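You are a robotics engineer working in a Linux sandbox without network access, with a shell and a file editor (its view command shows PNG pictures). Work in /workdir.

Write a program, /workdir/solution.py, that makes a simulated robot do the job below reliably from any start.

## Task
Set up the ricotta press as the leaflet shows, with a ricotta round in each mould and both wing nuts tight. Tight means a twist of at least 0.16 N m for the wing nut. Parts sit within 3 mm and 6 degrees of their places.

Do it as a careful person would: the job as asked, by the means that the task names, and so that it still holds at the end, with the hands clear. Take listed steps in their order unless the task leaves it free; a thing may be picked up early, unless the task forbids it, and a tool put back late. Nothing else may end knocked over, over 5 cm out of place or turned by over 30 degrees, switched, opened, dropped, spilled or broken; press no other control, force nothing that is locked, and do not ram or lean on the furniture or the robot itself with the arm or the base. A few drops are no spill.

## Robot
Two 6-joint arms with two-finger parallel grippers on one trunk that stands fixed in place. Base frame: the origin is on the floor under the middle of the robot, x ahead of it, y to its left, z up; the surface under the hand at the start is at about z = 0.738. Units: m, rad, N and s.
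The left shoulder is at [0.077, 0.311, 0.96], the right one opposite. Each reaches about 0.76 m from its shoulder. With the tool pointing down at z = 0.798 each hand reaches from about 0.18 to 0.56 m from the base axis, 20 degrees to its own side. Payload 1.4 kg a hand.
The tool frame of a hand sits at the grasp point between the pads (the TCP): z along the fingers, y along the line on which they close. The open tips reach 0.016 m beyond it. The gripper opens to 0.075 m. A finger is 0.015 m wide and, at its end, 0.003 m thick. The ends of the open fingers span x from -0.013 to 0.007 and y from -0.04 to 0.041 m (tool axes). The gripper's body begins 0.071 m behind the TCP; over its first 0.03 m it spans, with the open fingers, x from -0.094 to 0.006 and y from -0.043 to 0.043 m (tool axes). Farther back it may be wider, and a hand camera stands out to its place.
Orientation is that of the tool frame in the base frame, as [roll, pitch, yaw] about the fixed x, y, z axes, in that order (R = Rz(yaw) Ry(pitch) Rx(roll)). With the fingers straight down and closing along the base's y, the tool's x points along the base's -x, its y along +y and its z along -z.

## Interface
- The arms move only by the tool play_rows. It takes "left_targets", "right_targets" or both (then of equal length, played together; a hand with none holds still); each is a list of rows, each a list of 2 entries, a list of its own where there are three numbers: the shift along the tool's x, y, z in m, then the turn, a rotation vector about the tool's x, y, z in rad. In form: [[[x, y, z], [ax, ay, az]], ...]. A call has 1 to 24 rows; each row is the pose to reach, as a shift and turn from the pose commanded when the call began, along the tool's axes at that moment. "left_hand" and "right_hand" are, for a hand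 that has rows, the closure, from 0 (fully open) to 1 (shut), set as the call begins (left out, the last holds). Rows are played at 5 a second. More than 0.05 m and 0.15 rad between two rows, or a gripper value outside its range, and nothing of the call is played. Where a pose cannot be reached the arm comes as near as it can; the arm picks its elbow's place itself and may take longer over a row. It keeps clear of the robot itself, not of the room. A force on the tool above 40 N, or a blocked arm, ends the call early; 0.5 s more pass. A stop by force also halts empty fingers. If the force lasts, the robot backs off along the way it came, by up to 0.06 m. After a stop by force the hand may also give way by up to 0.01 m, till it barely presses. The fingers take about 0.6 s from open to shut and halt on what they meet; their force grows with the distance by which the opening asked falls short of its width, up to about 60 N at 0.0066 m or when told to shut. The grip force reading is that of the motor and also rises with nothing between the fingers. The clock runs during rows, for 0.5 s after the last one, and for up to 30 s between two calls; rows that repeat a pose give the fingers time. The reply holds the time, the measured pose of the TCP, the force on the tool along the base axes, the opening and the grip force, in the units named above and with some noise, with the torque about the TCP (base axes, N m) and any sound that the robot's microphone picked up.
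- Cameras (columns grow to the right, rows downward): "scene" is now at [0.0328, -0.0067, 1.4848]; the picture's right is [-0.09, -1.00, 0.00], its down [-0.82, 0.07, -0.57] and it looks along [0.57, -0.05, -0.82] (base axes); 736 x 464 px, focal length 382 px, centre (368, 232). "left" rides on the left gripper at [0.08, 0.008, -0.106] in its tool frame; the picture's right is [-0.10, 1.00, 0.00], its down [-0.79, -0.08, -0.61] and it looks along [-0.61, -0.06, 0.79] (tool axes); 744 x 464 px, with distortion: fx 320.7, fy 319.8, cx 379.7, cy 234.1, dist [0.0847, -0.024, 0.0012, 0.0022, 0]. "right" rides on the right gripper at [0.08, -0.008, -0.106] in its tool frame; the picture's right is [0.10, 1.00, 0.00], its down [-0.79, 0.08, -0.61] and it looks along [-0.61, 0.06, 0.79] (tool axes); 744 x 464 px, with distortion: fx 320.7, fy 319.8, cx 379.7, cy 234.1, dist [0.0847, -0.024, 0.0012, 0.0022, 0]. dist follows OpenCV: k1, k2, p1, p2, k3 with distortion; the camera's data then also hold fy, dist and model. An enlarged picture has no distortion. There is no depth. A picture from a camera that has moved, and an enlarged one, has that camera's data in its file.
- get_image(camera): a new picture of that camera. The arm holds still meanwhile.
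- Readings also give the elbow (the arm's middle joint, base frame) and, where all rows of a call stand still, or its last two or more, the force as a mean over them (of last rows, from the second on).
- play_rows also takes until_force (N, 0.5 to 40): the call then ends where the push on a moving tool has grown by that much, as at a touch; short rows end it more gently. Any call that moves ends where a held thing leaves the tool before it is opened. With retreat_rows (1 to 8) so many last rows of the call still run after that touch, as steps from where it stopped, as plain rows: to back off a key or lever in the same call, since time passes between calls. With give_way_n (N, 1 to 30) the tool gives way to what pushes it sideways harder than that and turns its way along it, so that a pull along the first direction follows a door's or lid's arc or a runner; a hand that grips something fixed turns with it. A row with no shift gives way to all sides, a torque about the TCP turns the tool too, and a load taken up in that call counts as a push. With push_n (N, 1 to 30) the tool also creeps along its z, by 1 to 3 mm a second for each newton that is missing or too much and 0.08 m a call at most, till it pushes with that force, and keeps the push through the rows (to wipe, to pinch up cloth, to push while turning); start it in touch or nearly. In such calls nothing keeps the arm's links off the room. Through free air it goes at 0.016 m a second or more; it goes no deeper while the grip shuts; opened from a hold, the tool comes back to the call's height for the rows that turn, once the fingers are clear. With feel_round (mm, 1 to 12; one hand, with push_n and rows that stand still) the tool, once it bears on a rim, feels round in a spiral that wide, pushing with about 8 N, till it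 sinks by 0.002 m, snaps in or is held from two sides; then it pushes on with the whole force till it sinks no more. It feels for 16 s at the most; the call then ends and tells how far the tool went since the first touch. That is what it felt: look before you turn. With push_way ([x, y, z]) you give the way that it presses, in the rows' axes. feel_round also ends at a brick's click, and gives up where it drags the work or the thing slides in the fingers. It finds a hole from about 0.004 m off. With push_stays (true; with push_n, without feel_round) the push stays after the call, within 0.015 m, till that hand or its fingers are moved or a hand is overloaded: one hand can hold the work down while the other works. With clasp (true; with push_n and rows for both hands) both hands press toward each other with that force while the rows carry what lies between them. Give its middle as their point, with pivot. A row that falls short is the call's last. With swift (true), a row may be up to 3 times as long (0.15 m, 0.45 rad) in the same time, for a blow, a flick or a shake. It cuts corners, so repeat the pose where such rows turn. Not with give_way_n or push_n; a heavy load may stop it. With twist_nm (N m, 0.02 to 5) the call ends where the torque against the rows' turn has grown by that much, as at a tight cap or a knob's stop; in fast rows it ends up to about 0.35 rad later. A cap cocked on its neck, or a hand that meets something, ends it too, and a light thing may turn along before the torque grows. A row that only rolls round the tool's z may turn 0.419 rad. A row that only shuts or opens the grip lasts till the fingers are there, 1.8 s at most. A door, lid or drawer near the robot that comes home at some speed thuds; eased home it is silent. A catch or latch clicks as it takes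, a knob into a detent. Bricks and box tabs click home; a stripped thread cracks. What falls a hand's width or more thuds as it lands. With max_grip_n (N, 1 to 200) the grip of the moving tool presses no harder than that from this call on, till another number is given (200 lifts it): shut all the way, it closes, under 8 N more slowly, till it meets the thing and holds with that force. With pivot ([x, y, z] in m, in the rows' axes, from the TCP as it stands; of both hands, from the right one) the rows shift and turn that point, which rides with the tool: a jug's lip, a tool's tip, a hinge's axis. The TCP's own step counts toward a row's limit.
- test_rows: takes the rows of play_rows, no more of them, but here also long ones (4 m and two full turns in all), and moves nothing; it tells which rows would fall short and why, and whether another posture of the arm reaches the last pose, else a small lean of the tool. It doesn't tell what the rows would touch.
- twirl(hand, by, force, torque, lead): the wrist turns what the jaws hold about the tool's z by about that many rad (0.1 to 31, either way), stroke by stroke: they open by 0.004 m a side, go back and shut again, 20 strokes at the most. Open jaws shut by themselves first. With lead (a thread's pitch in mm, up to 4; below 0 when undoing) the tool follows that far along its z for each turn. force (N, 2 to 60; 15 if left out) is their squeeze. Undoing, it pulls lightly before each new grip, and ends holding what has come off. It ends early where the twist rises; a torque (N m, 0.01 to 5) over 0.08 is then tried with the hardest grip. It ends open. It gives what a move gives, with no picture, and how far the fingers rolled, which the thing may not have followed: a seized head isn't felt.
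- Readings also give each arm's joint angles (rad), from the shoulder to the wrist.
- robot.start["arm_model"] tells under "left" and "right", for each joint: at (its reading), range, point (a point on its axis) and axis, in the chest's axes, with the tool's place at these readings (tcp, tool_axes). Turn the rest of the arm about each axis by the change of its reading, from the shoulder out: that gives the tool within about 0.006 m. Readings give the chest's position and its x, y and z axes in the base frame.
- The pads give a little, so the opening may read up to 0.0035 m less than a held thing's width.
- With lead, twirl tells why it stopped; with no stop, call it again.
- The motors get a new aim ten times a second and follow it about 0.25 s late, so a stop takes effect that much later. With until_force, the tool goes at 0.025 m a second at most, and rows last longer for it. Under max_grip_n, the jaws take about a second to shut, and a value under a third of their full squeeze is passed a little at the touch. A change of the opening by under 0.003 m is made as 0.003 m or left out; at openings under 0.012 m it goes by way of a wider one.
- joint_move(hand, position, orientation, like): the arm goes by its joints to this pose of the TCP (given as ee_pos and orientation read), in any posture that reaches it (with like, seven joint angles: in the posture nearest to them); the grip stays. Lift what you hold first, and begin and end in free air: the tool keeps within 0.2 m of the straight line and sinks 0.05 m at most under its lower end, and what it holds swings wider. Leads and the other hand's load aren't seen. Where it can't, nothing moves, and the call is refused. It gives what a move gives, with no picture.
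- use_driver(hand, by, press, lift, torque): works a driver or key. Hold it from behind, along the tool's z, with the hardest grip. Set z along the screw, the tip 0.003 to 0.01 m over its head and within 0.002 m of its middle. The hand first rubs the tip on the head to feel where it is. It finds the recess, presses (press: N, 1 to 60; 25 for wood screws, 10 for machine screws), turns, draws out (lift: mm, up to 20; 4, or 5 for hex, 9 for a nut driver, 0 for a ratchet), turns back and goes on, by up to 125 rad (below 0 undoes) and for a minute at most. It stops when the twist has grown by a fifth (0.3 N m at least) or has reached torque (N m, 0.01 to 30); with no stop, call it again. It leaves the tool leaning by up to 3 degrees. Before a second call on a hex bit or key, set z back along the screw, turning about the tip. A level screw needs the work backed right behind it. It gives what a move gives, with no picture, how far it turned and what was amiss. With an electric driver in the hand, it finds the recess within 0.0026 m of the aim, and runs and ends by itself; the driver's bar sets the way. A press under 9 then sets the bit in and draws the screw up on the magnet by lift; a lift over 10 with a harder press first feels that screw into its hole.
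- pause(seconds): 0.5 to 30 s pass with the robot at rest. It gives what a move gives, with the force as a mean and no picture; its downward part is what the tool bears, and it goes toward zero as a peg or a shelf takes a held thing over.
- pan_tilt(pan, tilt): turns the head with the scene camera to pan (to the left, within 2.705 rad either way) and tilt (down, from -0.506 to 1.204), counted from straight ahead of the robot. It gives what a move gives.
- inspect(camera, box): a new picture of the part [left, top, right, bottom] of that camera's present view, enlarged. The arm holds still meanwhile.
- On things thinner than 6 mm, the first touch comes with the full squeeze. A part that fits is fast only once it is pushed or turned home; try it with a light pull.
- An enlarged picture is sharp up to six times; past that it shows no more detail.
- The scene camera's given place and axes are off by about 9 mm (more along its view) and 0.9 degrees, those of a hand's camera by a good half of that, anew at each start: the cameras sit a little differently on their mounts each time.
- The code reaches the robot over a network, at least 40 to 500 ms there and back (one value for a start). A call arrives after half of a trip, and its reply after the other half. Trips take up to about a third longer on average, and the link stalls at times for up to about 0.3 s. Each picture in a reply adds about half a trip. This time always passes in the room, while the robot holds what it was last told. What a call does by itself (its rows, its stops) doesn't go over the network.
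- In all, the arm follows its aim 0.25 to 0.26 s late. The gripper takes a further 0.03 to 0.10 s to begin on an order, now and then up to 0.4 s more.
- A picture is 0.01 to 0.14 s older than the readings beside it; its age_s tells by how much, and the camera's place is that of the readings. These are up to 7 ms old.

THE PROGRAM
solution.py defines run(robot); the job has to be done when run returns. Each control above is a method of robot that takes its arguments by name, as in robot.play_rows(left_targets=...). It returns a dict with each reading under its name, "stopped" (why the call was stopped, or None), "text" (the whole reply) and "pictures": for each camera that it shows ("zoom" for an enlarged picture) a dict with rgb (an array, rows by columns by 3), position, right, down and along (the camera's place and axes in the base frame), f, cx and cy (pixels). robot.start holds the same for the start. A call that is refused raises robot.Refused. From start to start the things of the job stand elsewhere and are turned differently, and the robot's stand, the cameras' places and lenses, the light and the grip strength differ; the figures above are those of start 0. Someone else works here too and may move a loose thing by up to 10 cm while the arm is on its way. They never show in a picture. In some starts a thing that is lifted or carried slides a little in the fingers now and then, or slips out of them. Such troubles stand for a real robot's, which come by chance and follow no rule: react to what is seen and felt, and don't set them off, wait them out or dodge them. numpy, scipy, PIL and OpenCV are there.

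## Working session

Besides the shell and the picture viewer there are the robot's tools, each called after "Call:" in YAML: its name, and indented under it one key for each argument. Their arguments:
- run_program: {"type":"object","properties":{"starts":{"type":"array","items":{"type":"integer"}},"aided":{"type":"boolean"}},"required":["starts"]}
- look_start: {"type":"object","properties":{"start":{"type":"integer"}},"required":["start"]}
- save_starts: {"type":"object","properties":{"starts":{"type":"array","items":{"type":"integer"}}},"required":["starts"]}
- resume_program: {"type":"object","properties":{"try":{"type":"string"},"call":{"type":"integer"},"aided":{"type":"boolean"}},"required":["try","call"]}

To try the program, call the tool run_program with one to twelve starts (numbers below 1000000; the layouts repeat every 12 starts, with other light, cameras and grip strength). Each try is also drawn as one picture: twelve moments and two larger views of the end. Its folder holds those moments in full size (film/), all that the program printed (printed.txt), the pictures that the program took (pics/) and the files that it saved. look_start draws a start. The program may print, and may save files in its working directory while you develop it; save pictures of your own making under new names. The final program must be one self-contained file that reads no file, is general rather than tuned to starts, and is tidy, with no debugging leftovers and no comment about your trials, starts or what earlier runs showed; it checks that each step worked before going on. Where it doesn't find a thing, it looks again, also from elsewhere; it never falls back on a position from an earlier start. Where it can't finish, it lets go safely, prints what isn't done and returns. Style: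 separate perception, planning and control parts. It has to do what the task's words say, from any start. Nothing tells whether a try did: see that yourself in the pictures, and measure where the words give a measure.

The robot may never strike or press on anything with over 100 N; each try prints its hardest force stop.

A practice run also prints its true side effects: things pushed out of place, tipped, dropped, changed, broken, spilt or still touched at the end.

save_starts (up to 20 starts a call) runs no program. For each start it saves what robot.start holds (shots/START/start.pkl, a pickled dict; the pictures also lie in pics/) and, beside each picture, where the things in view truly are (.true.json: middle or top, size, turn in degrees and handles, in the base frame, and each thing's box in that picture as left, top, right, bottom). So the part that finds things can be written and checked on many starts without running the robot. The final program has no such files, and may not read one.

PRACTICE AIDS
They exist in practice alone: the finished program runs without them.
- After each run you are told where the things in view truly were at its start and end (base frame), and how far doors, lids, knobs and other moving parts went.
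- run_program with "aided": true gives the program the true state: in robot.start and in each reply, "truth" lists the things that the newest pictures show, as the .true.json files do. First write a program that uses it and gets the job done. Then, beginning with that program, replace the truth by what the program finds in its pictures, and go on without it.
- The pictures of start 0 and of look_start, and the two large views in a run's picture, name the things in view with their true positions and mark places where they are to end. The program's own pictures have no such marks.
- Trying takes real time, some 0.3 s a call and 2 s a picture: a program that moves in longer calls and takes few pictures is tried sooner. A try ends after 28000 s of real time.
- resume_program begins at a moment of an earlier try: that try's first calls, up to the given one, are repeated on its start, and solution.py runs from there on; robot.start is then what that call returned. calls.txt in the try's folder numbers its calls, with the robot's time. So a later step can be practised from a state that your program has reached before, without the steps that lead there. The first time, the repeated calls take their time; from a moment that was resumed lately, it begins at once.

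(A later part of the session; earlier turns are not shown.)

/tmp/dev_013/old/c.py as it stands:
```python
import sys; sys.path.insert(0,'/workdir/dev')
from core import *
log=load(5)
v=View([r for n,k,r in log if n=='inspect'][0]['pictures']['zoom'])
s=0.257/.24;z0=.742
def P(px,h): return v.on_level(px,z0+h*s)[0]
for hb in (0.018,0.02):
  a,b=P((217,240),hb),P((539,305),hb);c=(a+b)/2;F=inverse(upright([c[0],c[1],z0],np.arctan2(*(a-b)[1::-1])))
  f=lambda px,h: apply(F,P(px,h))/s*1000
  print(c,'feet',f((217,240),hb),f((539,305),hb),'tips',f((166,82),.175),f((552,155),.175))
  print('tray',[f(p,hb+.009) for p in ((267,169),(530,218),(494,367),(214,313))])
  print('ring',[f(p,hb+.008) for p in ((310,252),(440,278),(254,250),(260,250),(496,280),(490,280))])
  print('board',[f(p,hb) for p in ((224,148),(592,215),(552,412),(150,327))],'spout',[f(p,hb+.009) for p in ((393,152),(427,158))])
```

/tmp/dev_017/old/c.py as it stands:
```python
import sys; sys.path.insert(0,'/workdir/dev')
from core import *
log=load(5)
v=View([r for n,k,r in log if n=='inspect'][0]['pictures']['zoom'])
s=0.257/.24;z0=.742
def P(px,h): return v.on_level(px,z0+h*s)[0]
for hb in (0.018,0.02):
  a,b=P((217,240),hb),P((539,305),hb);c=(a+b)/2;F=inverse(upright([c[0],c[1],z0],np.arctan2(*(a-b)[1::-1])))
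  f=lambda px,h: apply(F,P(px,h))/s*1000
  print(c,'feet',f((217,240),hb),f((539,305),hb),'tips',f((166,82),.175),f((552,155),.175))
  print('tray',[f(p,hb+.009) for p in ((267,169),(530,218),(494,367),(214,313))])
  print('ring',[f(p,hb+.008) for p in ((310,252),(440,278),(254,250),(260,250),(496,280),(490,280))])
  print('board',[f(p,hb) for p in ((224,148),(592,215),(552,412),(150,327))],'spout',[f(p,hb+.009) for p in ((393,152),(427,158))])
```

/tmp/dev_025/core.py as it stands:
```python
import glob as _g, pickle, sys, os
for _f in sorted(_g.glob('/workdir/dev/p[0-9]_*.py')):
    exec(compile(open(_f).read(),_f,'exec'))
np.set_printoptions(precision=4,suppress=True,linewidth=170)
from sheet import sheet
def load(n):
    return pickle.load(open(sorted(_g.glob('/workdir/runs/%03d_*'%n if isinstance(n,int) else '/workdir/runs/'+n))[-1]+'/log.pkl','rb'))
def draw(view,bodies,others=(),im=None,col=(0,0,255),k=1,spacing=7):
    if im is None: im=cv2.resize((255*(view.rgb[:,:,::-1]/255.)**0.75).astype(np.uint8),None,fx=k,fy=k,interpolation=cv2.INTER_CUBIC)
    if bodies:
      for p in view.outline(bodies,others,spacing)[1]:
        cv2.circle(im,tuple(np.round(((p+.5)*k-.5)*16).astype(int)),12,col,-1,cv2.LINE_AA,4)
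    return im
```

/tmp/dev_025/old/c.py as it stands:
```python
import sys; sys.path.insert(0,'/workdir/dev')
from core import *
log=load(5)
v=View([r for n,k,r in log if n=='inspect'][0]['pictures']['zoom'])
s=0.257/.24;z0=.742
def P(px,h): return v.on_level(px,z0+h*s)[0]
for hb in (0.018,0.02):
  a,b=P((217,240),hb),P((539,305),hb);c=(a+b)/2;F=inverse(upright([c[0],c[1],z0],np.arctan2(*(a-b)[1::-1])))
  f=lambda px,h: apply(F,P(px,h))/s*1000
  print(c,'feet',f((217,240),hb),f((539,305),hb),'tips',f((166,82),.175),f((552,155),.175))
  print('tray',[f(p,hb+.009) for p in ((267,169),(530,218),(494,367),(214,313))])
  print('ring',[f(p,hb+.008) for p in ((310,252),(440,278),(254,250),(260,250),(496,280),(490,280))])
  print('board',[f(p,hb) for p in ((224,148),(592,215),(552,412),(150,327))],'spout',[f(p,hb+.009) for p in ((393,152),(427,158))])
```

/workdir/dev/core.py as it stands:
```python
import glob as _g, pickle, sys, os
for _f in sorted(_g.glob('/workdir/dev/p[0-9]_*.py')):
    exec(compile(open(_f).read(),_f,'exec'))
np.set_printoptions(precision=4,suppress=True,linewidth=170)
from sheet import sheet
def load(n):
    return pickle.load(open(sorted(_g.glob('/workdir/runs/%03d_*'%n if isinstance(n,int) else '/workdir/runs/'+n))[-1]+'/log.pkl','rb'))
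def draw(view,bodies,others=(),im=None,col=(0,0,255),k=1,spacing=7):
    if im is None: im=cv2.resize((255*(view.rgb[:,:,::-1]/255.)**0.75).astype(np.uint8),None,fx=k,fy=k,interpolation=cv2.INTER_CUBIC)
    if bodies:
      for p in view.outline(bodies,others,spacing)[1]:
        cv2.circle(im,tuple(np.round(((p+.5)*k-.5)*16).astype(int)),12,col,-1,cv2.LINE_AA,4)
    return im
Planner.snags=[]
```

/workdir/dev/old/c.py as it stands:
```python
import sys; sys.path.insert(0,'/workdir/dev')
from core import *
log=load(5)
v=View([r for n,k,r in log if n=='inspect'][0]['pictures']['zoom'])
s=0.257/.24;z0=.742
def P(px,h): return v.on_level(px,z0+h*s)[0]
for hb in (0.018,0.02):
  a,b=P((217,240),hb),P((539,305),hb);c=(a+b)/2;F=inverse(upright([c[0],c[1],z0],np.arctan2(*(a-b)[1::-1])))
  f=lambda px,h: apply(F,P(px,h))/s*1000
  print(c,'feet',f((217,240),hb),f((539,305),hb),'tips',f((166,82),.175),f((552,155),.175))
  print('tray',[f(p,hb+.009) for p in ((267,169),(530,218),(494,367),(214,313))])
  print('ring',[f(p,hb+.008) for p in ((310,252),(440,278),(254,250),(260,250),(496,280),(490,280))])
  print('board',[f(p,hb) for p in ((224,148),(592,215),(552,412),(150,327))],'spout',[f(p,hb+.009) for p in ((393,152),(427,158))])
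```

```bash
cd /workdir && cat dev/p7_plan.py
```

```text
# ----------------------------------------------------------------------------
# Planning: grasps and ways that are within reach and clear of everything
# ----------------------------------------------------------------------------
GRIP_DEPTH = {"mould": 22, "round": 10, "follower": 14, "bar": 6, "spacer": 7, "nut": 4}
JAW_ROOM = {"mould": 0.02, "round": 0.02, "follower": 0.024, "bar": 0.013, "spacer": 0.018, "nut": 0.014}
PEEK = {"bar": (0.0, 0.028, 0.01), "spacer": (0.006, 0.009, 0.014), "nut": (0.006, 0.009, 0.014)}
BAR_GRIP_X = 50.0
LOOK_DISTANCE = 0.075
LEAST_MARGIN = 0.07
STEEPEST = 52 * DEG
FEASIBLE = -0.45
STROKE = (106 * DEG, -90 * DEG)


def pad_pose(place, heading, tilt):
    """The tool's pose with the middle of its pads at place."""
    return tool_pose(place, heading, tilt) @ shifted(*-PAD)


def lowest_tip(tool, opening):
    return apply(tool, grid([-0.005, 0.007], [-opening / 2, opening / 2], [TIP_REACH]))[:, 2].min()


def backed_off(tool, distance):
    """The tool drawn back on a line between its own axis and the vertical."""
    way = UP - 1.5 * tool[:3, 2]
    return rigid(None, way * distance / norm(way)) @ tool


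def park_pose(side):
    return tool_pose([0.19, 0.46 * SIDES[side], 1.0], -25 * DEG * SIDES[side], 10 * DEG)


def holding(grasp, place, heading):
    """The tool's pose that has a part, held as in grasp, upright at place."""
    tool = inverse(grasp)
    return upright(place, heading - heading_of(tool)) @ tool


def is_taken_endwise(part):
    """A nut on its side offers the fingers nothing but the two faces of its hub."""
    return part.kind == "nut" and lean_of(part.pose) > 45 * DEG


def best_of(options):
    """The option, a tuple that begins with its worth, that is worth most."""
    return max(options, key=lambda option: option[0], default=(-9.0, None))


class Planner:
    def __init__(self, bench):
        self.bench, self.snags = bench, []

    def grip_width(self, part):
        return self.bench.size((HEIGHT if is_taken_endwise(part) else WIDTH)[part.kind])

    def jaw_gap(self, kind):
        return min(FULL_OPENING, self.bench.size(WIDTH[kind]) + JAW_ROOM[kind])

    def swept_hand(self, kind):
        """The hand's points with the fingers shut on a part of this kind, and opened off it."""
        return np.vstack([hand_points(self.bench.size(WIDTH[kind])), hand_points(self.jaw_gap(kind))])

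    def grip_pose(self, part, spin, tilt):
        """The tool's pose on a part: turned by spin about the part's axis and tilted against it."""
        if is_taken_endwise(part):
            x, y, z = part.pose[:3, 2]
            hub = upright(self.bench.middle(part), np.arctan2(-x, y)) @ turned(0, np.arcsin(z))
            return hub @ pad_pose(self.bench.size(9) * UP, spin, tilt)
        place = (self.bench.size(HEIGHT[part.kind]) - GRIP_DEPTH[part.kind] * MM) * UP
        if part.kind == "bar":
            place = place - self.bench.size(BAR_GRIP_X) * level(spin)
        tool = part.pose @ pad_pose(place, spin, tilt)
        dip = part.points[:, 2].min() + 3 * MM - lowest_tip(tool, self.jaw_gap(part.kind))
        return raised(tool, np.clip(dip, 0, 5 * MM))

    def rise_over_rim(self, tool, opening):
        """How much higher the tool has to be so that the closing fingers do not catch a tray's rim."""
        dip = self.bench.table + TRAY_RIM + 2 * MM - lowest_tip(tool, opening)
        tips = apply(tool, grid([-0.004, 0.006], np.linspace(-opening / 2, opening / 2, 9), [TIP_REACH]))
        return dip if dip > 0 and self.bench.over_rim(tips) else 0.0

    def clearance(self, tools, points, ignored=(), floor=True):
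        """For each tool pose, the least distance from these points of the hand to anything else.

        Without floor, the points may come as low as the table and graze a tray's rim.
        """
        tools = np.asarray(tools)
        points = (points @ tools[:, :3, :3].transpose(0, 2, 1) + tools[:, None, :3, 3]).reshape(-1, 3)
        gaps = (points[:, 2] - self.bench.table) * (1 if floor else 6)
        for body in self.bench.everything():
            if body not in ignored and body.kind not in ignored:
                top = body.place[2] + (0.03 if body.kind in ("rod", "tray") else 0.08)
                near = (points[:, 2] < top + 0.03) & (np.abs(points[:, :2] - body.place[:2]).max(axis=1) < (
                    0.22 if body.kind in ("press", "bar", "tray") else 0.11))
                if near.any():
                    extra = 0.01 if body.kind in ("tray", "press") and not floor else 0
                    gaps[near] = np.minimum(gaps[near], body.distance(points[near]) + extra)
        return gaps.reshape(len(tools), -1).min(axis=1)

    def comfort(self, hand, tools, points, ignored=(), least_room=-0.003):
        """From 0 (just feasible) to 1: how much room and reach the hand has at these poses.

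        It is less near a snag, that is, a pose at which a step has failed.
        """
        if tools[0][2, 2] > -np.cos(STEEPEST):
            return -9.0
        reach = min((hand.margin(tool) - LEAST_MARGIN) / 0.2 for tool in tools)
        if reach < -0.25:
            return reach - 1
        tips = points[:, 2] > -0.02
        room = min(self.clearance(tools, points[tips], ignored, floor=False).min(),
                   self.clearance(tools, points[~tips], ignored).min())
        if room < least_room:
            return room - 1
        aside = wrapped(heading_of(tools[0]) - bearing(hand.side, tools[0][:3, 3]))
        worth = min(reach, (room - 0.003) / 0.012, 1.0) - 0.1 * abs(aside) - abs(tools[0][2, 1])
        snags = sum(np.all(np.less(apart(snag, tools[0]), (0.04, 20 * DEG))) for snag in self.snags)
        return min(worth, worth * 0.6 ** snags)

    def taking(self, hand, part, tilt):
        """How well and at which pose the tool grips a part with this tilt against its axis."""
        points, options = hand_points(self.jaw_gap(part.kind)), []
        for spin in np.arange(0, 360, 180 if part.kind in ("bar", "nut") else 15) * DEG:
            tool = self.grip_pose(part, spin, tilt)
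            rise = self.rise_over_rim(tool, self.jaw_gap(part.kind))
            tool = raised(tool, min(rise, 5 * MM))
            tools = [tool, backed_off(tool, 0.03), backed_off(tool, LOOK_DISTANCE), raised(tool, 0.03)]
            options.append((self.comfort(hand, tools, points, [part]) - rise / 0.01, tool))
        return best_of(options)

    def peek_place(self, hand, kind, mouth, heading):
        """Where to hold a part so that the camera sees both it and the mouth of its seat."""
        ahead, aside, up = PEEK.get(kind, (0.0, 0.0, 0.014))
        inward = np.sign(wrapped(heading - bearing(hand.side, mouth))) or 1
        return mouth + ahead * level(heading) + inward * aside * level(heading + np.pi / 2) + up * UP

    def putting(self, hand, kind, grasp, end):
        """How well and at which heading a part, held as in grasp, goes into a seat."""
        seat, mouth = self.bench.seat(kind, end), self.bench.mouth(kind, end)
        lowest = {"nut": mouth - 0.006 * UP, "round": mouth - 0.024 * UP}.get(kind, seat[:3, 3])
        beneath = {"round": ["mould"], "spacer": ["bar", "rod"], "nut": ["rod"]}.get(kind, [])
        headings = bearing(hand.side, mouth) + np.arange(-105, 106, 7.5) * DEG
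        points, options = self.swept_hand(kind), []
        for heading in yaw_of(seat) + np.array([0, np.pi]) if kind == "bar" else headings:
            places = (lowest, mouth + 0.01 * UP, self.peek_place(hand, kind, mouth, heading))
            tools = [holding(grasp, place, heading) for place in places]
            options.append((self.comfort(hand, tools, points, beneath, 0.002), heading))
        return best_of(options)

    def fetching(self, hand, part, end):
        """How well this hand takes a part to a seat, and the tool's pose on the part for that."""
        options = []
        for tilt in np.arange(0, 49, 4) * DEG:
            worth, tool = self.taking(hand, part, tilt)
            more = self.putting(hand, part.kind, inverse(tool) @ part.pose, end)[0] if worth > FEASIBLE else worth
            if more > FEASIBLE:
                options.append((min(worth, more) + 0.1 * max(worth, more) - 0.3 * tilt, tool))
        return best_of(options)

    def righting(self, hand, part):
        """The same for taking a part to set it down again, as nearly upright as can be."""
        options = []
        for tilt in np.arange(-180, 180, 5) * DEG:
            worth, tool = self.taking(hand, part, tilt)
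            if worth > FEASIBLE:
                lean = abs(tilt if is_taken_endwise(part) else tilt - np.clip(tilt, -20 * DEG, 40 * DEG))
                options.append((3 + min(worth, 0.5) - 0.5 * lean - (lean > 35 * DEG), tool))
        return best_of(options)

    def setting_down(self, hand):
        """The tool's pose that has the held part on a free spot, so that it stands or can be righted from there."""
        wanted, roll, points, options = tilt_of(inverse(hand.grasp)), 0.0, self.swept_hand(hand.held.kind), []
        if is_taken_endwise(hand.held):
            wanted, roll, points = 0.0, np.sign(hand.grasp[1, 2]) * (STEEPEST - DEG), hand_points(hand.opening)
        spots = sorted(self.bench.free_spots, key=lambda spot: norm(spot - shoulder_of(hand.side)))[:60]
        for tilt in {np.clip(wanted, low * DEG, high * DEG) for low, high in ((-28, 48), (-18, 38))}:
            lean = abs(wanted - tilt)
            for spot in spots:
                for heading in bearing(hand.side, spot) + np.arange(-100, 101, 20) * DEG:
                    part = self.bench.resting(hand.carried(tool_pose(spot, heading, tilt) @ turned(0, -roll)), spot)
                    tool = part.pose @ inverse(hand.grasp)
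                    tools = [raised(tool, 0.004), raised(tool, 0.03), backed_off(tool, LOOK_DISTANCE)]
                    if wanted - tilt > 30 * DEG:
                        again = pad_pose(apply(tool, PAD), heading, -22 * DEG)
                        tools += [again, backed_off(again, LOOK_DISTANCE)]
                    room = self.clearance([raised(part.pose, 0.006)], part.shape.points)[0]
                    if room > 0.005:
                        options.append((self.comfort(hand, tools, points) - 2 * lean, lean, tool))
        options = [(worth, tool) for worth, lean, tool in options if worth + 2 * lean > FEASIBLE]
        if not options:
            raise Trouble(f"there is no room to set the {hand.held.kind} down")
        return best_of(options)[1]

    def viewing(self, hand, kind, end):
        """How well and from which pose this hand's camera looks into a seat."""
        part = self.bench.body(kind, upright(self.bench.mouth(kind, end), yaw_of(self.bench.press.pose)))
        worth, tool = best_of(self.taking(hand, part, tilt) for tilt in np.array([10, 25, 40]) * DEG)
        return worth, backed_off(tool, 0.045)

    def lookout(self, hand):
        """A pose from which this hand's camera sees behind and beside the press, and the places to look at."""
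        press, side = self.bench.press.place, SIDES[hand.side]
        pose = tool_pose([0.4, 0.2 * side, press[2] + 0.24], -65 * DEG * side, 0.0)
        return pose, press + np.array([[0.12, 0.09 * side, 0], [0.12, -0.04 * side, 0], [0.0, 0.14 * side, 0]])

    def overview(self, hand):
        """A pose from which this hand's camera sees all of the press."""
        press = self.bench.press.place
        heading, distance = bearing(hand.side, press), norm((press - shoulder_of(hand.side))[:2])
        return tool_pose(press - max(0.1, distance - 0.4) * level(heading) + 0.25 * UP, heading, 20 * DEG)

    def hauling(self, hand, end, presses):
        """The tool's poses on a rod while the press goes through these poses, and the reach to spare."""
        def tools(tilt):
            places = [apply(press, [end * self.bench.size(ROD_X), 0, self.bench.size(ROD_TOP) - 0.04]) for press in presses]
            return [tool_pose(place, bearing(hand.side, place), tilt) @ shifted(x=0.007) for place in places]

        def spare(tilt):
            poses = [raised(tool, 0.035) for tool in tools(tilt)]
            return min(0.25, *map(hand.margin, poses)) - 0.1 * tilt

        tilt = max(np.arange(10, 46, 5) * DEG, key=spare)
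        return tools(tilt), spare(tilt)

    def turning(self, hand, nut):
        """The tilt at which this hand best swings through half a turn on a nut, and the reach to spare."""
        def spare(tilt):
            headings = bearing(hand.side, nut.place) + np.linspace(*STROKE, 9)
            poses = [self.grip_pose(nut.at(upright(nut.place + 0.006 * UP)), heading, tilt) for heading in headings]
            return min(0.2, *map(hand.margin, poses)) - 0.1 * tilt

        tilt = max(np.arange(0, 26, 5) * DEG, key=spare)
        return tilt, spare(tilt)

    def wound_up(self, hand, nut, tilt):
        """The tool's pose on a nut, turned as far back as the wrist allows."""
        farthest = bearing(hand.side, nut.place) + STROKE[0]
        return self.grip_pose(nut, np.pi * ((farthest - yaw_of(nut.pose)) // np.pi), tilt)

    def route(self, hand, goal):
        """Waypoints from where the hand is to goal; None if there is no free way."""
        points = hand_points(hand.opening)
        if hand.held:
            points = np.vstack([points, apply(hand.grasp, hand.held.shape.points)])
        for room in (0.03, 0.018, 0.008):
            way = Roadmap(self, hand, points, room + hand.doubt[0]).way(hand.pose, goal)
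            if way:
                return way
        return None


class Roadmap:
    """Finds a short way on which these points of a hand keep some room to everything."""

    def __init__(self, planner, hand, points, room):
        self.planner, self.hand, self.points, self.room = planner, hand, points, room

    def clearance(self, poses):
        return self.planner.clearance(poses, self.points)

    def roomy(self, poses, margin=0.03):
        poses = [pose for pose in poses if self.hand.margin(pose) >= margin - 1e-6]
        return [pose for pose, gap in zip(poses, self.clearance(poses)) if gap >= self.room] if poses else []

    def is_free(self, start, goal):
        poses = poses_along([start, goal], 0.012, 0.08)
        least = min(0.03, self.hand.margin(start), self.hand.margin(goal)) - 0.005
        return (all(self.hand.margin(pose) >= least for pose in poses[::2])
                and self.clearance(poses).min() >= min(self.room, self.clearance([start, goal]).min() - 0.002))

    def escapes(self, pose):
        inward = -level(bearing(self.hand.side, pose[:3, 3]))
        return self.roomy([rigid(None, up * UP + back * inward) @ pose for back in (0, 0.02, 0.05, 0.09, 0.15)
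                           for up in (0, 0.02, 0.05, 0.08, 0.12, 0.16, 0.2)], min(0.03, self.hand.margin(pose)))

    def detours(self, start, goal):
        middle, across = between(start, goal, 0.5), np.linspace(-0.12, 0.12, 5)
        places = middle[:3, 3] + grid(across, across, [0.02, 0.08, 0.14])
        return self.roomy([pose for place in places if place[0] > 0.22 for pose in (
            rigid(middle[:3, :3], place), tool_pose(place, bearing(self.hand.side, place), 25 * DEG))])

    def way(self, start, goal):
        leaving, arriving = self.escapes(start), self.escapes(goal)
        poses = [start, goal, *leaving, *arriving, *self.detours(start, goal)]
        places, axes = np.array(poses)[:, :3, 3], np.array(poses)[:, :3, :3].reshape(-1, 9)
        lengths = np.linalg.norm(places[:, None] - places, axis=2) + 0.03 * np.linalg.norm(axes[:, None] - axes, axis=2)
        costs = lengths + np.where(lengths > 1e-6, 0.02, 1e-6)
        index = np.arange(len(poses)) - 2
        costs[0, (index < 0) | (index >= len(leaving))] = 0
        costs[(index < len(leaving)) | (index >= len(leaving) + len(arriving)), 1] = 0
        checked = set()
        for _ in range(250):
            before, path = dijkstra(costs, indices=0, return_predecessors=True)[1], [1]
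            while path[0] > 0:
                path.insert(0, before[path[0]])
            if path[0] < 0:
                break
            for edge in zip(path, path[1:]):
                if edge not in checked and not self.is_free(poses[edge[0]], poses[edge[1]]):
                    costs[edge] = 0
                    for shunned in (costs[edge[0]], costs[:, edge[1]]):
                        shunned[shunned > 0] += 0.004
                    break
                checked.add(edge)
            else:
                return [poses[b] for a, b in zip(path, path[1:]) if lengths[a, b] > 1e-6] or [goal]
        return None


class HaulPlanner:
    """Plans how to draw the loose press to where both arms reach all over it.

    Lifted a little by one rod, the press trails its other end like a barrow.
    A state is its x, y and yaw; a move is the end held, a turn and an advance.
    """

    MOVES = grid(ENDS, np.arange(-80, 81, 5) * DEG, np.arange(-0.015, 0.17, 0.015))
    CELL = 0.005

    def __init__(self, bench):
        self.bench = bench
        self.start = np.array([*bench.press.place[:2], yaw_of(bench.press.pose)])
        rim = grid(np.linspace(-120, 120, 7), np.linspace(-68, 68, 5), [0])[:, :2]
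        self.rim = bench.size(rim[(np.abs(rim) == [120, 68]).any(axis=1)])
        self.room = self.map_room()
        self.least_room = min(0.02, self.room_at(self.start[None])[0] - 0.003)
        self.deepest = self.points(self.start[None], self.rim)[..., 0].max() + 0.005
        self.fronts = [min(corners_of(tray), key=lambda corner: corner[0]) for tray in bench.trays]

    def map_room(self):
        """A map of the distance to the nearest tray or loose part; negative within them."""
        bench = self.bench
        xs, ys = (np.arange(low, high, self.CELL) for low, high in WORK_AREA.T)
        points = grid(xs, ys, [bench.table + 3 * MM])
        gaps = [body.distance(points) for body in [*bench.trays, *bench.loose]]
        room = np.min([np.ones(len(points)), *gaps], axis=0).reshape(len(ys), len(xs))
        return (room - self.CELL * cv2.distanceTransform(np.uint8(room < 0), cv2.DIST_L2, 3)).T

    @staticmethod
    def points(states, local):
        cos, sin = np.cos(states[:, 2:]), np.sin(states[:, 2:])
        x, y = np.transpose(local)
        return np.stack([states[:, :1] + cos * x - sin * y, states[:, 1:2] + sin * x + cos * y], axis=-1)

    def room_at(self, states):
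        cells = np.round((self.points(states, self.rim) - WORK_AREA[0]) / self.CELL).astype(int)
        cells = np.clip(cells, 0, np.array(self.room.shape) - 1)
        return self.room[cells[..., 0], cells[..., 1]].min(axis=1)

    def hauled(self, states, moves, share=1.0):
        end, turn, advance = moves[:, 0], share * moves[:, 1], share * moves[:, 2]
        yaws = states[:, 2] + np.outer([0, 0.5, 1], turn)
        lengths = end * np.array([-self.bench.size(120) + 0 * turn, advance, self.bench.size(120) + 0 * turn])
        shift = np.column_stack([(lengths * np.cos(yaws)).sum(axis=0), (lengths * np.sin(yaws)).sum(axis=0), turn])
        return states + shift

    def rods(self, states):
        return self.points(states, [(end * self.bench.size(ROD_X), 0) for end in ENDS])

    def misfit(self, states):
        """By how many metres the rods and rings lie beyond the easy reach of the arms, or the base on a tray."""
        rods = self.rods(states)
        left, right = (np.linalg.norm(rods - shoulder_of(side)[:2], axis=2) for side in SIDES)
        is_left = rods[..., 1] > rods[:, ::-1, 1]
        own, other = np.where(is_left, left, right), np.where(is_left, right - 0.52, left - 0.55)
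        askew = np.abs(wrapped(states[:, 2] - np.pi / 2, np.pi)) - 10 * DEG
        beyond = (np.maximum(own - 0.4, 0) + 0.5 * np.maximum(other, 0)).sum(axis=1)
        return beyond + 0.06 * np.maximum(askew, 0) + np.clip(10 * (0.005 - self.room_at(states)), 0, 0.1)

    def behind_front(self, states):
        """How far the rods and the middle of the press lie behind the fronts of the trays."""
        points = np.concatenate([self.rods(states), states[:, None, :2]], axis=1)
        if len(self.fronts) != 2:
            return points[..., 0] - 0.37
        a, b = self.fronts
        return points[..., 0] - a[0] - (points[..., 1] - a[1]) * (b[0] - a[0]) / (b[1] - a[1])

    def on_table(self, states):
        """The trays stand on the table, so whatever lies behind their fronts does too."""
        return np.all(self.behind_front(states) >= np.minimum(0.025, self.behind_front(self.start[None])), axis=1)

    def effort(self, states, moves):
        """What each move costs; infinite where it cannot be made."""
        possible, reaches = np.ones(len(states), bool), []
        for share in np.linspace(0, 1, 6):
            now = self.hauled(states, moves, share)
            held = self.rods(now)[np.arange(len(now)), (moves[:, 0] > 0).astype(int)]
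            reaches.append([np.linalg.norm(held - shoulder_of(side)[:2], axis=1) for side in SIDES])
            if share:
                possible &= (self.room_at(now) >= self.least_room) & self.on_table(now)
                possible &= self.points(now, self.rim)[..., 0].max(axis=1) <= self.deepest
        reach = np.max(reaches, axis=0).min(axis=0)
        cost = 0.008 + 0.003 * np.abs(moves[:, 1]) + 0.02 * np.abs(moves[:, 2]) + 0.15 * np.maximum(reach - 0.54, 0)
        return np.where(possible & (reach < 0.61), cost, np.inf)

    def next_move(self):
        """The end to hold and the press's poses along the first move of the best plan; None if it stands well."""
        states, spent, firsts = self.start[None], np.zeros(1), None
        best, least = None, self.misfit(states)[0] - 0.004
        for _ in range(4):
            origin, move = (index.ravel() for index in np.indices((len(states), len(self.MOVES))))
            reached = self.hauled(states[origin], self.MOVES[move])
            misfit = self.misfit(reached)
            keep = np.flatnonzero(self.on_table(reached))
            keep = keep[np.argsort(misfit[keep] + spent[origin[keep]])[:40000]]
            total = spent[origin[keep]] + self.effort(states[origin[keep]], self.MOVES[move[keep]])
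            order = np.argsort(total + misfit[keep])[:min(500, np.isfinite(total).sum())]
            if not len(order):
                break
            keep = keep[order]
            states, spent, firsts = reached[keep], total[order], move[keep] if firsts is None else firsts[origin[keep]]
            if spent[0] + misfit[keep[0]] < least:
                best, least = self.MOVES[firsts[0]], spent[0] + misfit[keep[0]]
        if best is None:
            return None
        path = [self.hauled(self.start[None], best[None], share)[0] for share in np.linspace(0, 1, 9)]
        return int(best[0]), [upright((x, y, self.bench.table), yaw) for x, y, yaw in path]


def corners_of(tray):
    x, y = tray.shape.solids[0].offsets[:2]
    return apply(tray.pose, grid([-x, x], [-y, y], [0]))
```

```bash
cd /workdir && cat /tmp/L /tmp/S; cat dev/dbg.py | head -120; grep -n -i "trouble" runs/030_start184/dbg.txt runs/030_start185/dbg.txt
```

```text
#!/bin/sh
awk -v a=$2 -v b=$3 '$1>=a && $1<=b' /workdir/runs/$1/dbg.txt | sed 's/  */ /g' | awk '!($3=="weigh_up_grasp" && p==$1){print} {p=($3=="weigh_up_grasp")?$1:0}' | cut -c1-${4:-140}
#!/bin/sh
awk -v a=$2 -v b=$3 '$1>=a && $1<=b' /workdir/runs/$1/dbg.txt | grep -v "fit \|settle\|swing\|truth\|calibrate\|>> work\|>> install\|>> take\|>> approach\|  press \[" | sed 's/np.float64//g;s/  */ /g;s/\[ /[/g' | cut -c1-${4:-130}
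import core,pickle,sys,os,time,traceback
from core import *
NAME={'cheese mould':'mould','ricotta round':'round','wooden follower':'follower','pressing bar':'bar','rod spacer':'spacer','wing nut':'nut','press base':'press'}
class Rec:
    def __init__(s,robot):
        s._r=robot;s.start=robot.start;s.Refused=robot.Refused;s.log=[('start',{},robot.start)];s.truth=robot.start.get('truth',[]);s.n=0
    def __getattr__(s,n):
        if n.startswith('__'): raise AttributeError(n)
        def f(**kw):
            if s.n>CAP[0]: raise RuntimeError('dev call cap')
            r=getattr(s._r,n)(**kw);s.n+=1;s.log.append((n,kw,{k:v for k,v in r.items() if k!='pictures'}))
            if 'pictures' in r and r['pictures']: s.pic=r['pictures'];s.truth=r.get('truth',[])
            if r.get('stopped'): say('   STOP',n,r['stopped'])
            if 'heard' in r['text'].lower() or 'sound' in r['text'].lower(): say('   SOUND',[l for l in r['text'].splitlines() if 'heard' in l.lower() or 'sound' in l.lower()])
            return r
        return f
    def save(s): pickle.dump(s.log,open('log.pkl','wb'));pickle.dump(FITS,open('fits.pkl','wb'))
CAP=[1500];R=[None];FITS=[]
def say(*a):
    with open('dbg.txt','a') as f: print('%4d'%R[0].n,*a,file=f)
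def mm(x,d=1): return np.round(np.array(x)*1e3,d)
def tw(T): return np.round(to_twist(T)*[1e3,1e3,1e3,57.3,57.3,57.3],1)
def truth(kind=None): return [(NAME.get(t['name']),t['centre'],t['yaw'],t['tilt']) for t in R[0].truth if NAME.get(t['name']) and kind in(None,NAME.get(t['name']))]
def install(robot):
    R[0]=rec=Rec(robot);os.makedirs('fit',exist_ok=True)
    real=core.search;count=[0]
    def search(views,bodies,frame,spread,*a,**k):
        f=real(views,bodies,frame,spread,*a,**k);v=views[0];who=sys._getframe(1).f_code.co_name
        if who=='calibrate': return f
        others=a[0] if a else k.get('others',())
        moved=[b.at(f.motion@b.pose) for b in bodies]
        if not hasattr(v,'im'): v.im=draw(v,[]);v.tag='%04d'%rec.n;v.row=0
        v.im=draw(v,moved,others,im=v.im,col={'locate':(0,0,255),'weigh_up_grasp':(0,255,0)}.get(who,(255,0,0)));v.row+=1
        cv2.putText(v.im,'%s %.2f'%(who,f.score),(5,20+18*v.row),0,.5,(0,255,255),1)
        cv2.imwrite('fit/%s.jpg'%v.tag,v.im)
        P=bodies[0].place
        FITS.append(dict(n=rec.n,who=who,pose=v.pose,screens=v.screens,bodies=[b.at(b.pose) for b in bodies],frame=frame,spread=spread,others=[b.at(b.pose) for b in others],fit=f))
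        say('   fit %-14s %-8s %d sc %.2f n %3d cost %4.1f'%(who,bodies[0].kind,len(bodies),f.score,f.count,f.cost),mm(apply(f.motion,P)-P),tw(f.motion)[3:])
        return f
    core.search=search
    return rec
def state(h,tag=''):
    say(tag,h.side,'p',mm(h.place),'ori',np.round(np.degrees(Rotation.from_matrix((h.pose@FINGERS_DOWN)[:3,:3]).as_euler('xyz')),1),'strain',mm(h.strain[:3]),np.round(h.strain[3:]*57.3,1),'F',h.read('force'),'M',h.read('moment'),'op',mm(h.opening))
Link.__getstate__=lambda s:{'readings':{k:v for k,v in s.readings.items() if k!='pictures'}}
def restore(path,robot,link_of):
    st=pickle.load(open('/workdir/runs/'+path,'rb'));link=link_of(st);link.robot=robot;link.readings.update(robot.start);return st
def guarded(main):
    def run(robot):
        robot=install(robot)
        try: main(robot)
        except Exception: say(traceback.format_exc());print(traceback.format_exc()[-600:])
        finally: robot.save()
    return run
def trace(cls,*names):
    for name in names:
        def wrap(f,name=name):
            def g(s,*a,**k):
                h=getattr(s,'hand',s if isinstance(s,Hand) else None)
                if name in LOUD: say('>>',name,*[x for x in a if isinstance(x,(str,int))])
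                try: r=f(s,*a,**k)
                except (Trouble,ValueError,cv2.error) as t:
                    if name in('work','get_ready'): say('TROUBLE',t,[x.name for x in traceback.extract_tb(t.__traceback__) if x.name!='g']);checkpoint(s,'trouble')
                    raise
                if name in AFTER: AFTER[name](s,a,r)
                return r
            return g
        setattr(cls,name,wrap(getattr(cls,name)))
def rel(s,kind,end):
    b=s.bench;P=inverse(b.press.pose)@b.seated[kind,end].pose;return mm(P[:3,3]/b.scale),round(lean_of(P)/DEG,1)
def true_rel():
    T=[t for t in R[0].truth if t['name']=='press base']
    if not T: return ''
    p=T[0];s=p['size'][0]/.24;P=inverse(upright([*p['centre'][:2],p['foot_top_z'][0]],p['yaw']*DEG))
    return [(NAME[t['name']],mm(apply(P,[*t['centre'][:2],t['foot_top_z'][0]])/s,0).tolist(),t['tilt']) for t in R[0].truth if NAME.get(t['name'],'press')!='press' and t['foot_top_z'][0]>p['foot_top_z'][0]+.015]
LOUD={'take','put','haul','install','release','screw','work','hunt','review','set_down','stand_down','approach_press'}
AFTER=dict(
 settle=lambda s,a,r: say('   settle',mm(difference(a[0],s.pose)[:3]),np.round(difference(a[0],s.pose)[3:]/DEG,1)),
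 close_in=lambda s,a,r: say('   close_in',mm(difference(a[0],s.hand.pose)[:3]),'strain',mm(s.hand.strain[:3])),
 take=lambda s,a,r: say('   took',a[0].kind,'width',mm(r),'expected',mm(s.bench.size(WIDTH[a[0].kind])),'true',[mm(t['size'][1]) for t in R[0].truth if NAME.get(t['name'])==a[0].kind][:1],'grasp',tw(s.hand.grasp)),
 sink=lambda s,a,r: say('   sink foot-mouth',mm(s.hand.carried().place-a[0]),'z/s',mm((s.hand.carried().place[2]-s.bench.press.place[2])/s.bench.scale),'strain',mm(s.hand.strain[:3]),'F',s.hand.read('force')),
 choose=lambda s,a,r: say('   choose',r[2].hand.side,mm(r[0].place,0),'lean',round(lean_of(r[0].pose)/DEG),'end',r[1],np.round(np.degrees([heading_of(r[3]),tilt_of(r[3])]))),
 judge_seat=lambda s,a,r: say('   judge',a[0].kind,r,mm((inverse(s.bench.press.pose)@a[0].pose)[:3,3]/s.bench.scale),round(lean_of(a[0].pose)/DEG),'true',[t[1:] for t in true_rel() if t[0]==a[0].kind]),
 survey_press=lambda s,a,r: r and say('   press',mm(s.bench.press.place,0),round(yaw_of(s.bench.press.pose)/DEG),'scale %.3f'%s.bench.scale,truth('press')),
 survey=lambda s,a,r: say('   parts',[b.kind[0]+('' if lean_of(b.pose)<.01 else '%d'%(lean_of(b.pose)/DEG)) for b in s.bench.loose],len(s.bench.trays),len(s.bench.free_spots)),
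 hunt=lambda s,a,r: say('   hunted',a[0],[(mm(b.place,0),round(lean_of(b.pose)/DEG)) for b in s.bench.loose if b.kind==a[0]],truth(a[0])),
 haul=lambda s,a,r: say('   hauled',s.hand.side,mm(a[1][0][:2,3],0),'->',mm(a[1][-1][:2,3],0),round(yaw_of(a[1][-1])/DEG)),
 swing=lambda s,a,r: say('     swing %.0f'%(a[1]/DEG),r,'strain',mm(s.strain[:3]),round(s.strain[5]/DEG,1),'Mz',s.read('moment')[2],'op',mm(s.opening)),
 sight_nut=lambda s,a,r: say('   nut z/s',mm((s.bench.seated['nut',a[0]].place[2]-s.bench.press.place[2])/s.bench.scale),round(yaw_of(s.bench.seated['nut',a[0]].pose)/DEG),[(t[1][2],t[2]) for t in truth('nut')],truth('press')),
 is_caught=lambda s,a,r: say('   caught',r,[mm(np.array(x[2][s.hand.side+'_ee_pos'])-R[0].log[-4][2][s.hand.side+'_ee_pos']) for x in R[0].log[-3:]]),
 grip_rod=lambda s,a,r: state(s.hand,'   rod'),
 bear_down=lambda s,a,r: state(s,'   bears'),
 screw=lambda s,a,r: say('   screwed',a[0],round(r,2)),
 install=lambda s,a,r: checkpoint(s,a[0]),
 get_ready=lambda s,a,r: (say('   truth',truth()),checkpoint(s,'ready')),
 calibrate=lambda s,a,r: isinstance(s,Eye) and say('   calibrate',s.calibrated,tw(s.correction)),
)
for cls in (Hand,Worker,Job,Surveyor,Eye): trace(cls,*[n for n in set(AFTER)|LOUD if n in vars(cls)])
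def checkpoint(job,name):
    pickle.dump(job,open('ck_%d_%s.pkl'%(R[0].n+getattr(job,'n0',0),name),'wb'))
def resume_job(path,robot):
    job=restore(path,robot,lambda j:j.link);job.n0=int(path.split('ck_')[1].split('_')[0]);return job
runs/030_start184/dbg.txt:324: 551 TROUBLE the hand meets something on the way to the spacer's seat ['work', 'install', 'put', 'lower_into']
runs/030_start185/dbg.txt:226: 377 TROUBLE the fingers did not close on the bar ['work', 'install', 'fetch', 'take']
```

```bash
cd /workdir && /tmp/L 030_start184 510 620 170; echo; /tmp/L 030_start185 355 430 170; cat /tmp/c.py
```

```text
 521 sink foot-mouth [ -0.3 -0.3 -34.7] z/s 140.4 strain [ -0.5 -0.2 -12.1] F [-2.2 -2.9 8. ]
 521 >> release -1
 525 fit locate press 11 sc 0.50 n 1045 cost 0.4 [-2.6 -2. 1.6] [-0.2 0.4 -0.3]
 526 fit judge_seat spacer 1 sc 0.58 n 165 cost 0.4 [ 1.3 1.2 -0.9] [ 0.4 -0.6 0. ]
 526 judge spacer seated [-99.4 -0.4 140. ] 0 true [([99.0, 8.0, 140.0], 0)]
 526 >> install spacer
 526 choose right [ 591. -176. 728.] lean 0 end 1 [45. 44.]
 526 >> take
 529 settle [-0.3 -0.4 0.3] [ 0. 0.1 -0.1]
 530 fit locate spacer 2 sc 0.62 n 229 cost 1.6 [-5. -0.9 0.5] [ 0.8 -1.5 0.5]
 530 fit pinpoint spacer 1 sc 0.69 n 122 cost 0.1 [-0.7 -0.9 0.6] [-0.4 0.1 0. ]
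 530 fit pinpoint spacer 1 sc 0.69 n 122 cost 1.1 [-0.6 -0.7 0.5] [-0.2 0. 0. ]
 531 settle [-0.9 0.3 -2. ] [-0.1 0.2 0.1]
 532 fit locate spacer 2 sc 0.50 n 264 cost 0.4 [0.1 0.6 0.2] [-0.7 -0.1 0. ]
 532 fit pinpoint spacer 1 sc 0.68 n 109 cost 0.0 [-0.1 -0.1 0. ] [-0.2 0.4 0. ]
 532 fit pinpoint spacer 1 sc 0.68 n 109 cost 0.4 [-0.1 -0. 0. ] [-0.1 0.1 0. ]
 534 close_in [ 0.5 -0.1 0.2] strain [ 1.7 1.7 -3.1]
 536 took spacer width 20.1 expected 20.3 true [np.float64(20.0)] grasp [ 8.9 0. 19.6 53.1 -127.4 -21.6]
 538 fit weigh_up_grasp spacer 1 sc 0.60 n 222 cost 2.5 [-2.1 -2.6 2.1] [-0.3 0.3 0. ]
 538 >> put 1
 538 >> approach_press
 541 fit locate press 11 sc 0.54 n 67 cost 2.9 [14. 2.6 -1.3] [-0.6 0.1 1.1]
 543 settle [-0.6 1.3 2. ] [ 0.3 -0.3 0.1]
 544 fit locate press 11 sc 0.57 n 100 cost 3.8 [-3.3 -6. 5.4] [-1.5 0.4 -1.6]
 545 settle [ 0.9 -0.1 3.8] [ 0.1 -0.2 -0.2]
 546 fit weigh_up_grasp spacer 1 sc 0.49 n 129 cost 3.6 [ 0.1 -2.5 0.6] [-0.5 -0.2 -0. ]
 546 fit locate press 11 sc 0.48 n 153 cost 2.5 [ 1.3 1.7 -1.5] [ 1.2 -0.6 0.1]
 547 fit pinpoint rod 1 sc 0.39 n 101 cost 11.3 [ 0.4 0.3 -0.2] [0.2 0.5 0. ]
 548 settle [ 0.4 -0.4 -1. ] [-0.2 0.3 0. ]
 551 sink foot-mouth [0.9 1.4 9.3] z/s 183.7 strain [ -0.6 -1.4 -12.6] F [-0.5 0. 0.9]
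 551 TROUBLE the hand meets something on the way to the spacer's seat ['work', 'install', 'put', 'lower_into']
 558 fit follow_press press 11 sc 0.63 n 1150 cost 2.3 [-0.3 0.4 3.3] [-0.3 0.7 -0. ]
 558 press [400. 69. 725.] 96 scale 1.016 [('press', [0.387, 0.073, 0.836], -85.0, 0)]
 564 parts ['n', 'n'] 2 244
 564 truth [('press', [0.387, 0.073, 0.836], -85.0, 0), ('mould', [0.399, 0.033, 0.805], -134.0, 0), ('round', [0.392, 0.113, 0.801], -139.0, 0), ('follower', [0.398, 0.0
 564 >> work
 564 >> install spacer
 564 >> put 1
 564 >> approach_press
 567 fit locate press 11 sc 0.64 n 300 cost 0.1 [-5.1 1.8 -1.8] [0.3 0.7 0. ]
 569 settle [-0.2 -0.2 -1.4] [ 0.1 -0.1 -0.2]
 570 fit locate press 11 sc 0.62 n 99 cost 0.6 [ 5.1 -3.8 0.6] [-0.1 -0.7 0. ]
 571 settle [-0.3 0.1 2.4] [ 0. -0.1 0.2]
 572 fit weigh_up_grasp spacer 1 sc 0.52 n 125 cost 5.6 [ 0.5 2.9 -0.9] [ 3.1 -1.1 -0. ]
 572 fit locate press 11 sc 0.60 n 160 cost 0.9 [-1.5 -0.6 1.4] [-0.7 0.2 -0.4]
 573 fit pinpoint rod 1 sc 0.41 n 102 cost 41.5 [-0.2 -1.7 0.5] [ 0.1 0.7 -0. ]
 577 settle [0.5 0.8 3.6] [ 0.3 -0.1 -0.1]
 582 sink foot-mouth [1.2 1.4 1.1] z/s 175.6 strain [-3.2 -4.1 -8.8] F [-0.9 -0.3 1.2]
 592 sink foot-mouth [ -2. -2. -23.3] z/s 151.7 strain [-0.3 -0.8 -9.4] F [0.2 0.3 0.3]
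 598 sink foot-mouth [ -1.9 -1.5 -36.7] z/s 138.5 strain [ -0.3 -1.3 -12.5] F [ 0.2 -0.1 2.1]
 598 >> release 1
 602 fit locate press 12 sc 0.62 n 267 cost 1.0 [-0.8 0.7 -1.4] [1.3 0.6 0.5]
 603 fit judge_seat spacer 1 sc 0.53 n 178 cost 0.0 [-0.2 -0.2 0.4] [0.5 0.2 0. ]
 603 judge spacer seated [ 99.9 -0.1 140. ] 0 true [([-99.0, 8.0, 140.0], 0), ([100.0, 7.0, 140.0], 0)]
 603 >> install nut
 603 choose right [ 448. -192. 729.] lean 0 end 1 [96. 40.]
 603 >> take
 607 settle [ 1.1 -1.1 -3.9] [-0.4 0. 0. ]
 608 fit locate nut 2 sc 0.49 n 258 cost 4.7 [-11.4 7.1 2.4] [ 1.8 0.1 -2. ]
 608 fit pinpoint nut 1 sc 0.54 n 130 cost 0.0 [-0.2 0.6 -0.4] [ 0.1 -0.1 0.1]
 608 fit pinpoint nut 1 sc 0.54 n 130 cost 0.1 [-0.1 0.3 -0.2] [ 0. -0. 0.1]
 609 settle [-1.2 -0. -0.6] [ 0. 0.5 -0.3]
 610 fit locate nut 2 sc 0.46 n 239 cost 0.2 [0.8 1.1 0.4] [-0.1 -0.4 -0.2]
 610 fit pinpoint nut 1 sc 0.45 n 135 cost 0.1 [ 0.1 -1.2 0.5] [-0.5 0.8 0. ]
 610 fit pinpoint nut 1 sc 0.44 n 135 cost 1.0 [ 0.1 -0.8 0.4] [-0.1 0.2 0.1]
 613 close_in [ 1.8 -0.4 1.3] strain [ 0. 1. -1.3]
 615 took nut width 17.7 expected 18.3 true [np.float64(18.0)] grasp [ 7.4 0. 17.8 -0.1 -139.9 -0.7]
 617 fit weigh_up_grasp nut 1 sc 0.46 n 258 cost 1.0 [0.3 0.6 0.7] [-0.5 0.2 1.2]
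 617 >> put 1
 617 >> approach_press
 620 fit locate press 12 sc 0.52 n 789 cost 5.8 [17.1 -2.8 1. ] [-1.5 -0.9 2.7]

 359 sink foot-mouth [ -0.1 -0.6 -12.7] z/s 73.1 strain [ -0.6 1.7 -10.2] F [0.2 0.6 2.6]
 359 >> release 1
 363 fit locate press 9 sc 0.54 n 702 cost 0.2 [-1.3 0.3 0. ] [ 0.3 0.4 -0.1]
 364 fit judge_seat follower 1 sc 0.44 n 202 cost 1.9 [-0.3 0.5 4.9] [-3.4 -2.6 -0. ]
 364 judge follower seated [39.7 -0.7 74. ] 0 true [([39.0, 6.0, 74.0], 0), ([-40.0, 7.0, 74.0], 0)]
 364 >> install bar
 364 choose right [ 482. -254. 743.] lean 0 end 0 [-1. 20.]
 366 >> take
 369 settle [2.5 0.8 2. ] [-0.1 0.1 0.1]
 370 fit locate bar 5 sc 0.56 n 379 cost 0.6 [-2.2 6. 0.2] [ 1. -0.2 0.2]
 370 fit pinpoint bar 1 sc 0.78 n 208 cost 0.4 [-2.5 -0.3 1.7] [-0.7 -0.4 -0.1]
 370 fit pinpoint bar 1 sc 0.77 n 153 cost 5.4 [-2.5 -0.2 1.3] [-0. -0.3 -0.1]
 371 settle [-0.8 0.7 -3.6] [0.1 0.2 0. ]
 372 fit locate bar 5 sc 0.28 n 395 cost 0.7 [-1. 1.2 2.1] [ 0.4 0.5 -0.2]
 372 fit pinpoint bar 1 sc 0.48 n 210 cost 22.7 [ 3.8 18.1 -12.2] [ 5.6 -7.8 0.2]
 372 fit pinpoint bar 1 sc 0.40 n 209 cost 54.2 [17.9 16.5 -3.2] [ 0.7 -0.2 0.3]
 375 close_in [ -7. 2.1 -12.9] strain [-20.8 7.1 -36.7]
 377 TROUBLE the fingers did not close on the bar ['work', 'install', 'fetch', 'take']
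 382 fit follow_press press 9 sc 0.59 n 1071 cost 7.9 [-1.5 -0.1 7.9] [-1. -0.4 -0.6]
 382 press [396. -23. 739.] 80 scale 0.959 [('press', [0.389, -0.012, 0.816], 80.0, 0)]
 391 parts ['b', 's', 's', 'n', 'n'] 2 206
 391 truth [('press', [0.389, -0.012, 0.816], 80.0, 0), ('mould', [0.389, 0.027, 0.786], -63.0, 0), ('round', [0.378, -0.05, 0.782], 65.0, 0), ('follower', [0.39, 0.026, 
 391 >> work
 391 >> install bar
 391 choose right [ 494. -248. 743.] lean 0 end 0 [ 2. 16.]
 391 >> take
 394 settle [ 1.5 -1.8 3.5] [-0.1 -0.3 0. ]
 395 fit locate bar 5 sc 0.57 n 280 cost 0.5 [-0.4 -2. -1.5] [-1.2 -1. 0.2]
 395 fit pinpoint bar 1 sc 0.77 n 135 cost 0.2 [-1.2 -0.4 1.6] [-0.3 0.4 -0.1]
 395 fit pinpoint bar 1 sc 0.77 n 133 cost 3.0 [-0.8 -0.3 1.1] [ 0. 0.2 -0.1]
 397 settle [ 0.2 0.3 -0.5] [ 0.2 0. -0.3]
 398 fit locate bar 5 sc 0.55 n 359 cost 0.5 [ 0.2 0.7 -0.2] [-0.7 0.4 0.2]
 398 fit pinpoint bar 1 sc 0.75 n 173 cost 0.1 [-0.7 -0.2 0.8] [ 0.2 0.1 -0.1]
 398 fit pinpoint bar 1 sc 0.76 n 173 cost 1.4 [-0.6 -0.3 0.8] [ 0. 0.1 -0.1]
 400 close_in [-0.5 0.6 -0.4] strain [ 2.9 0.7 -0.8]
 402 took bar width 31.0 expected 30.7 true [np.float64(31.0)] grasp [ -42.5 0. 33.9 -0.1 -164. 0.2]
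 404 fit weigh_up_grasp bar 1 sc 0.62 n 192 cost 0.3 [-0.2 0.6 0.8] [ 0.4 -0.2 0.4]
 404 >> put 0
 404 >> approach_press
 407 fit locate press 9 sc 0.52 n 417 cost 1.0 [-0.2 -3.4 4. ] [ 0.5 0.8 -0.4]
 409 settle [2.5 0.9 3.5] [ 0.2 -0.6 -0.2]
 410 fit locate press 9 sc 0.48 n 418 cost 0.1 [ 1. -0.5 -0.1] [ 0. -0.1 -0.3]
 411 settle [-0.7 0.9 2. ] [ 0.3 -0.2 0.2]
 412 fit weigh_up_grasp bar 1 sc 0.72 n 194 cost 0.3 [ 0.2 -0.4 -0.6] [-0.1 -0.1 -0.1]
 412 fit locate press 9 sc 0.50 n 389 cost 0.0 [-0.2 0. -0. ] [ 0. -0.1 0.1]
 413 fit pinpoint rod 1 sc 0.56 n 77 cost 7.3 [-0.1 0.1 -0.1] [ 0.5 0.2 -0. ]
 417 settle [ 0.9 -0.4 0.6] [-0.1 0.1 0.2]
import sys; sys.path.insert(0,'/workdir/dev')
from core import *
L=load(sys.argv[1]);s=sys.argv[2]
for a,b in zip(map(int,sys.argv[3::2]),map(int,sys.argv[4::2])):
  for i in range(a,b+1):
    n,kw,r=L[i]
    if n!='play_rows' or s+'_targets' not in kw: continue
    p=next(x[2] for x in L[i-1::-1] if s+'_ee_pos' in x[2]);R=Rotation.from_euler('xyz',p[s+'_orientation'])
    print(i,len(kw[s+'_targets']),'cmd',np.round(R.apply(kw[s+'_targets'][-1][0])*1e3,1).tolist(),'got',np.round((np.array(r[s+'_ee_pos'])-p[s+'_ee_pos'])*1e3,1).tolist(),'F',*r[s+'_force'],'M',*r[s+'_moment'],'dq',*np.round((np.array(r[s+'_joint angles'])-p[s+'_joint angles'])*1e3).astype(int),'OOR'*('out of reach' in r['text']))
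  print(r[s+'_joint angles'])
```

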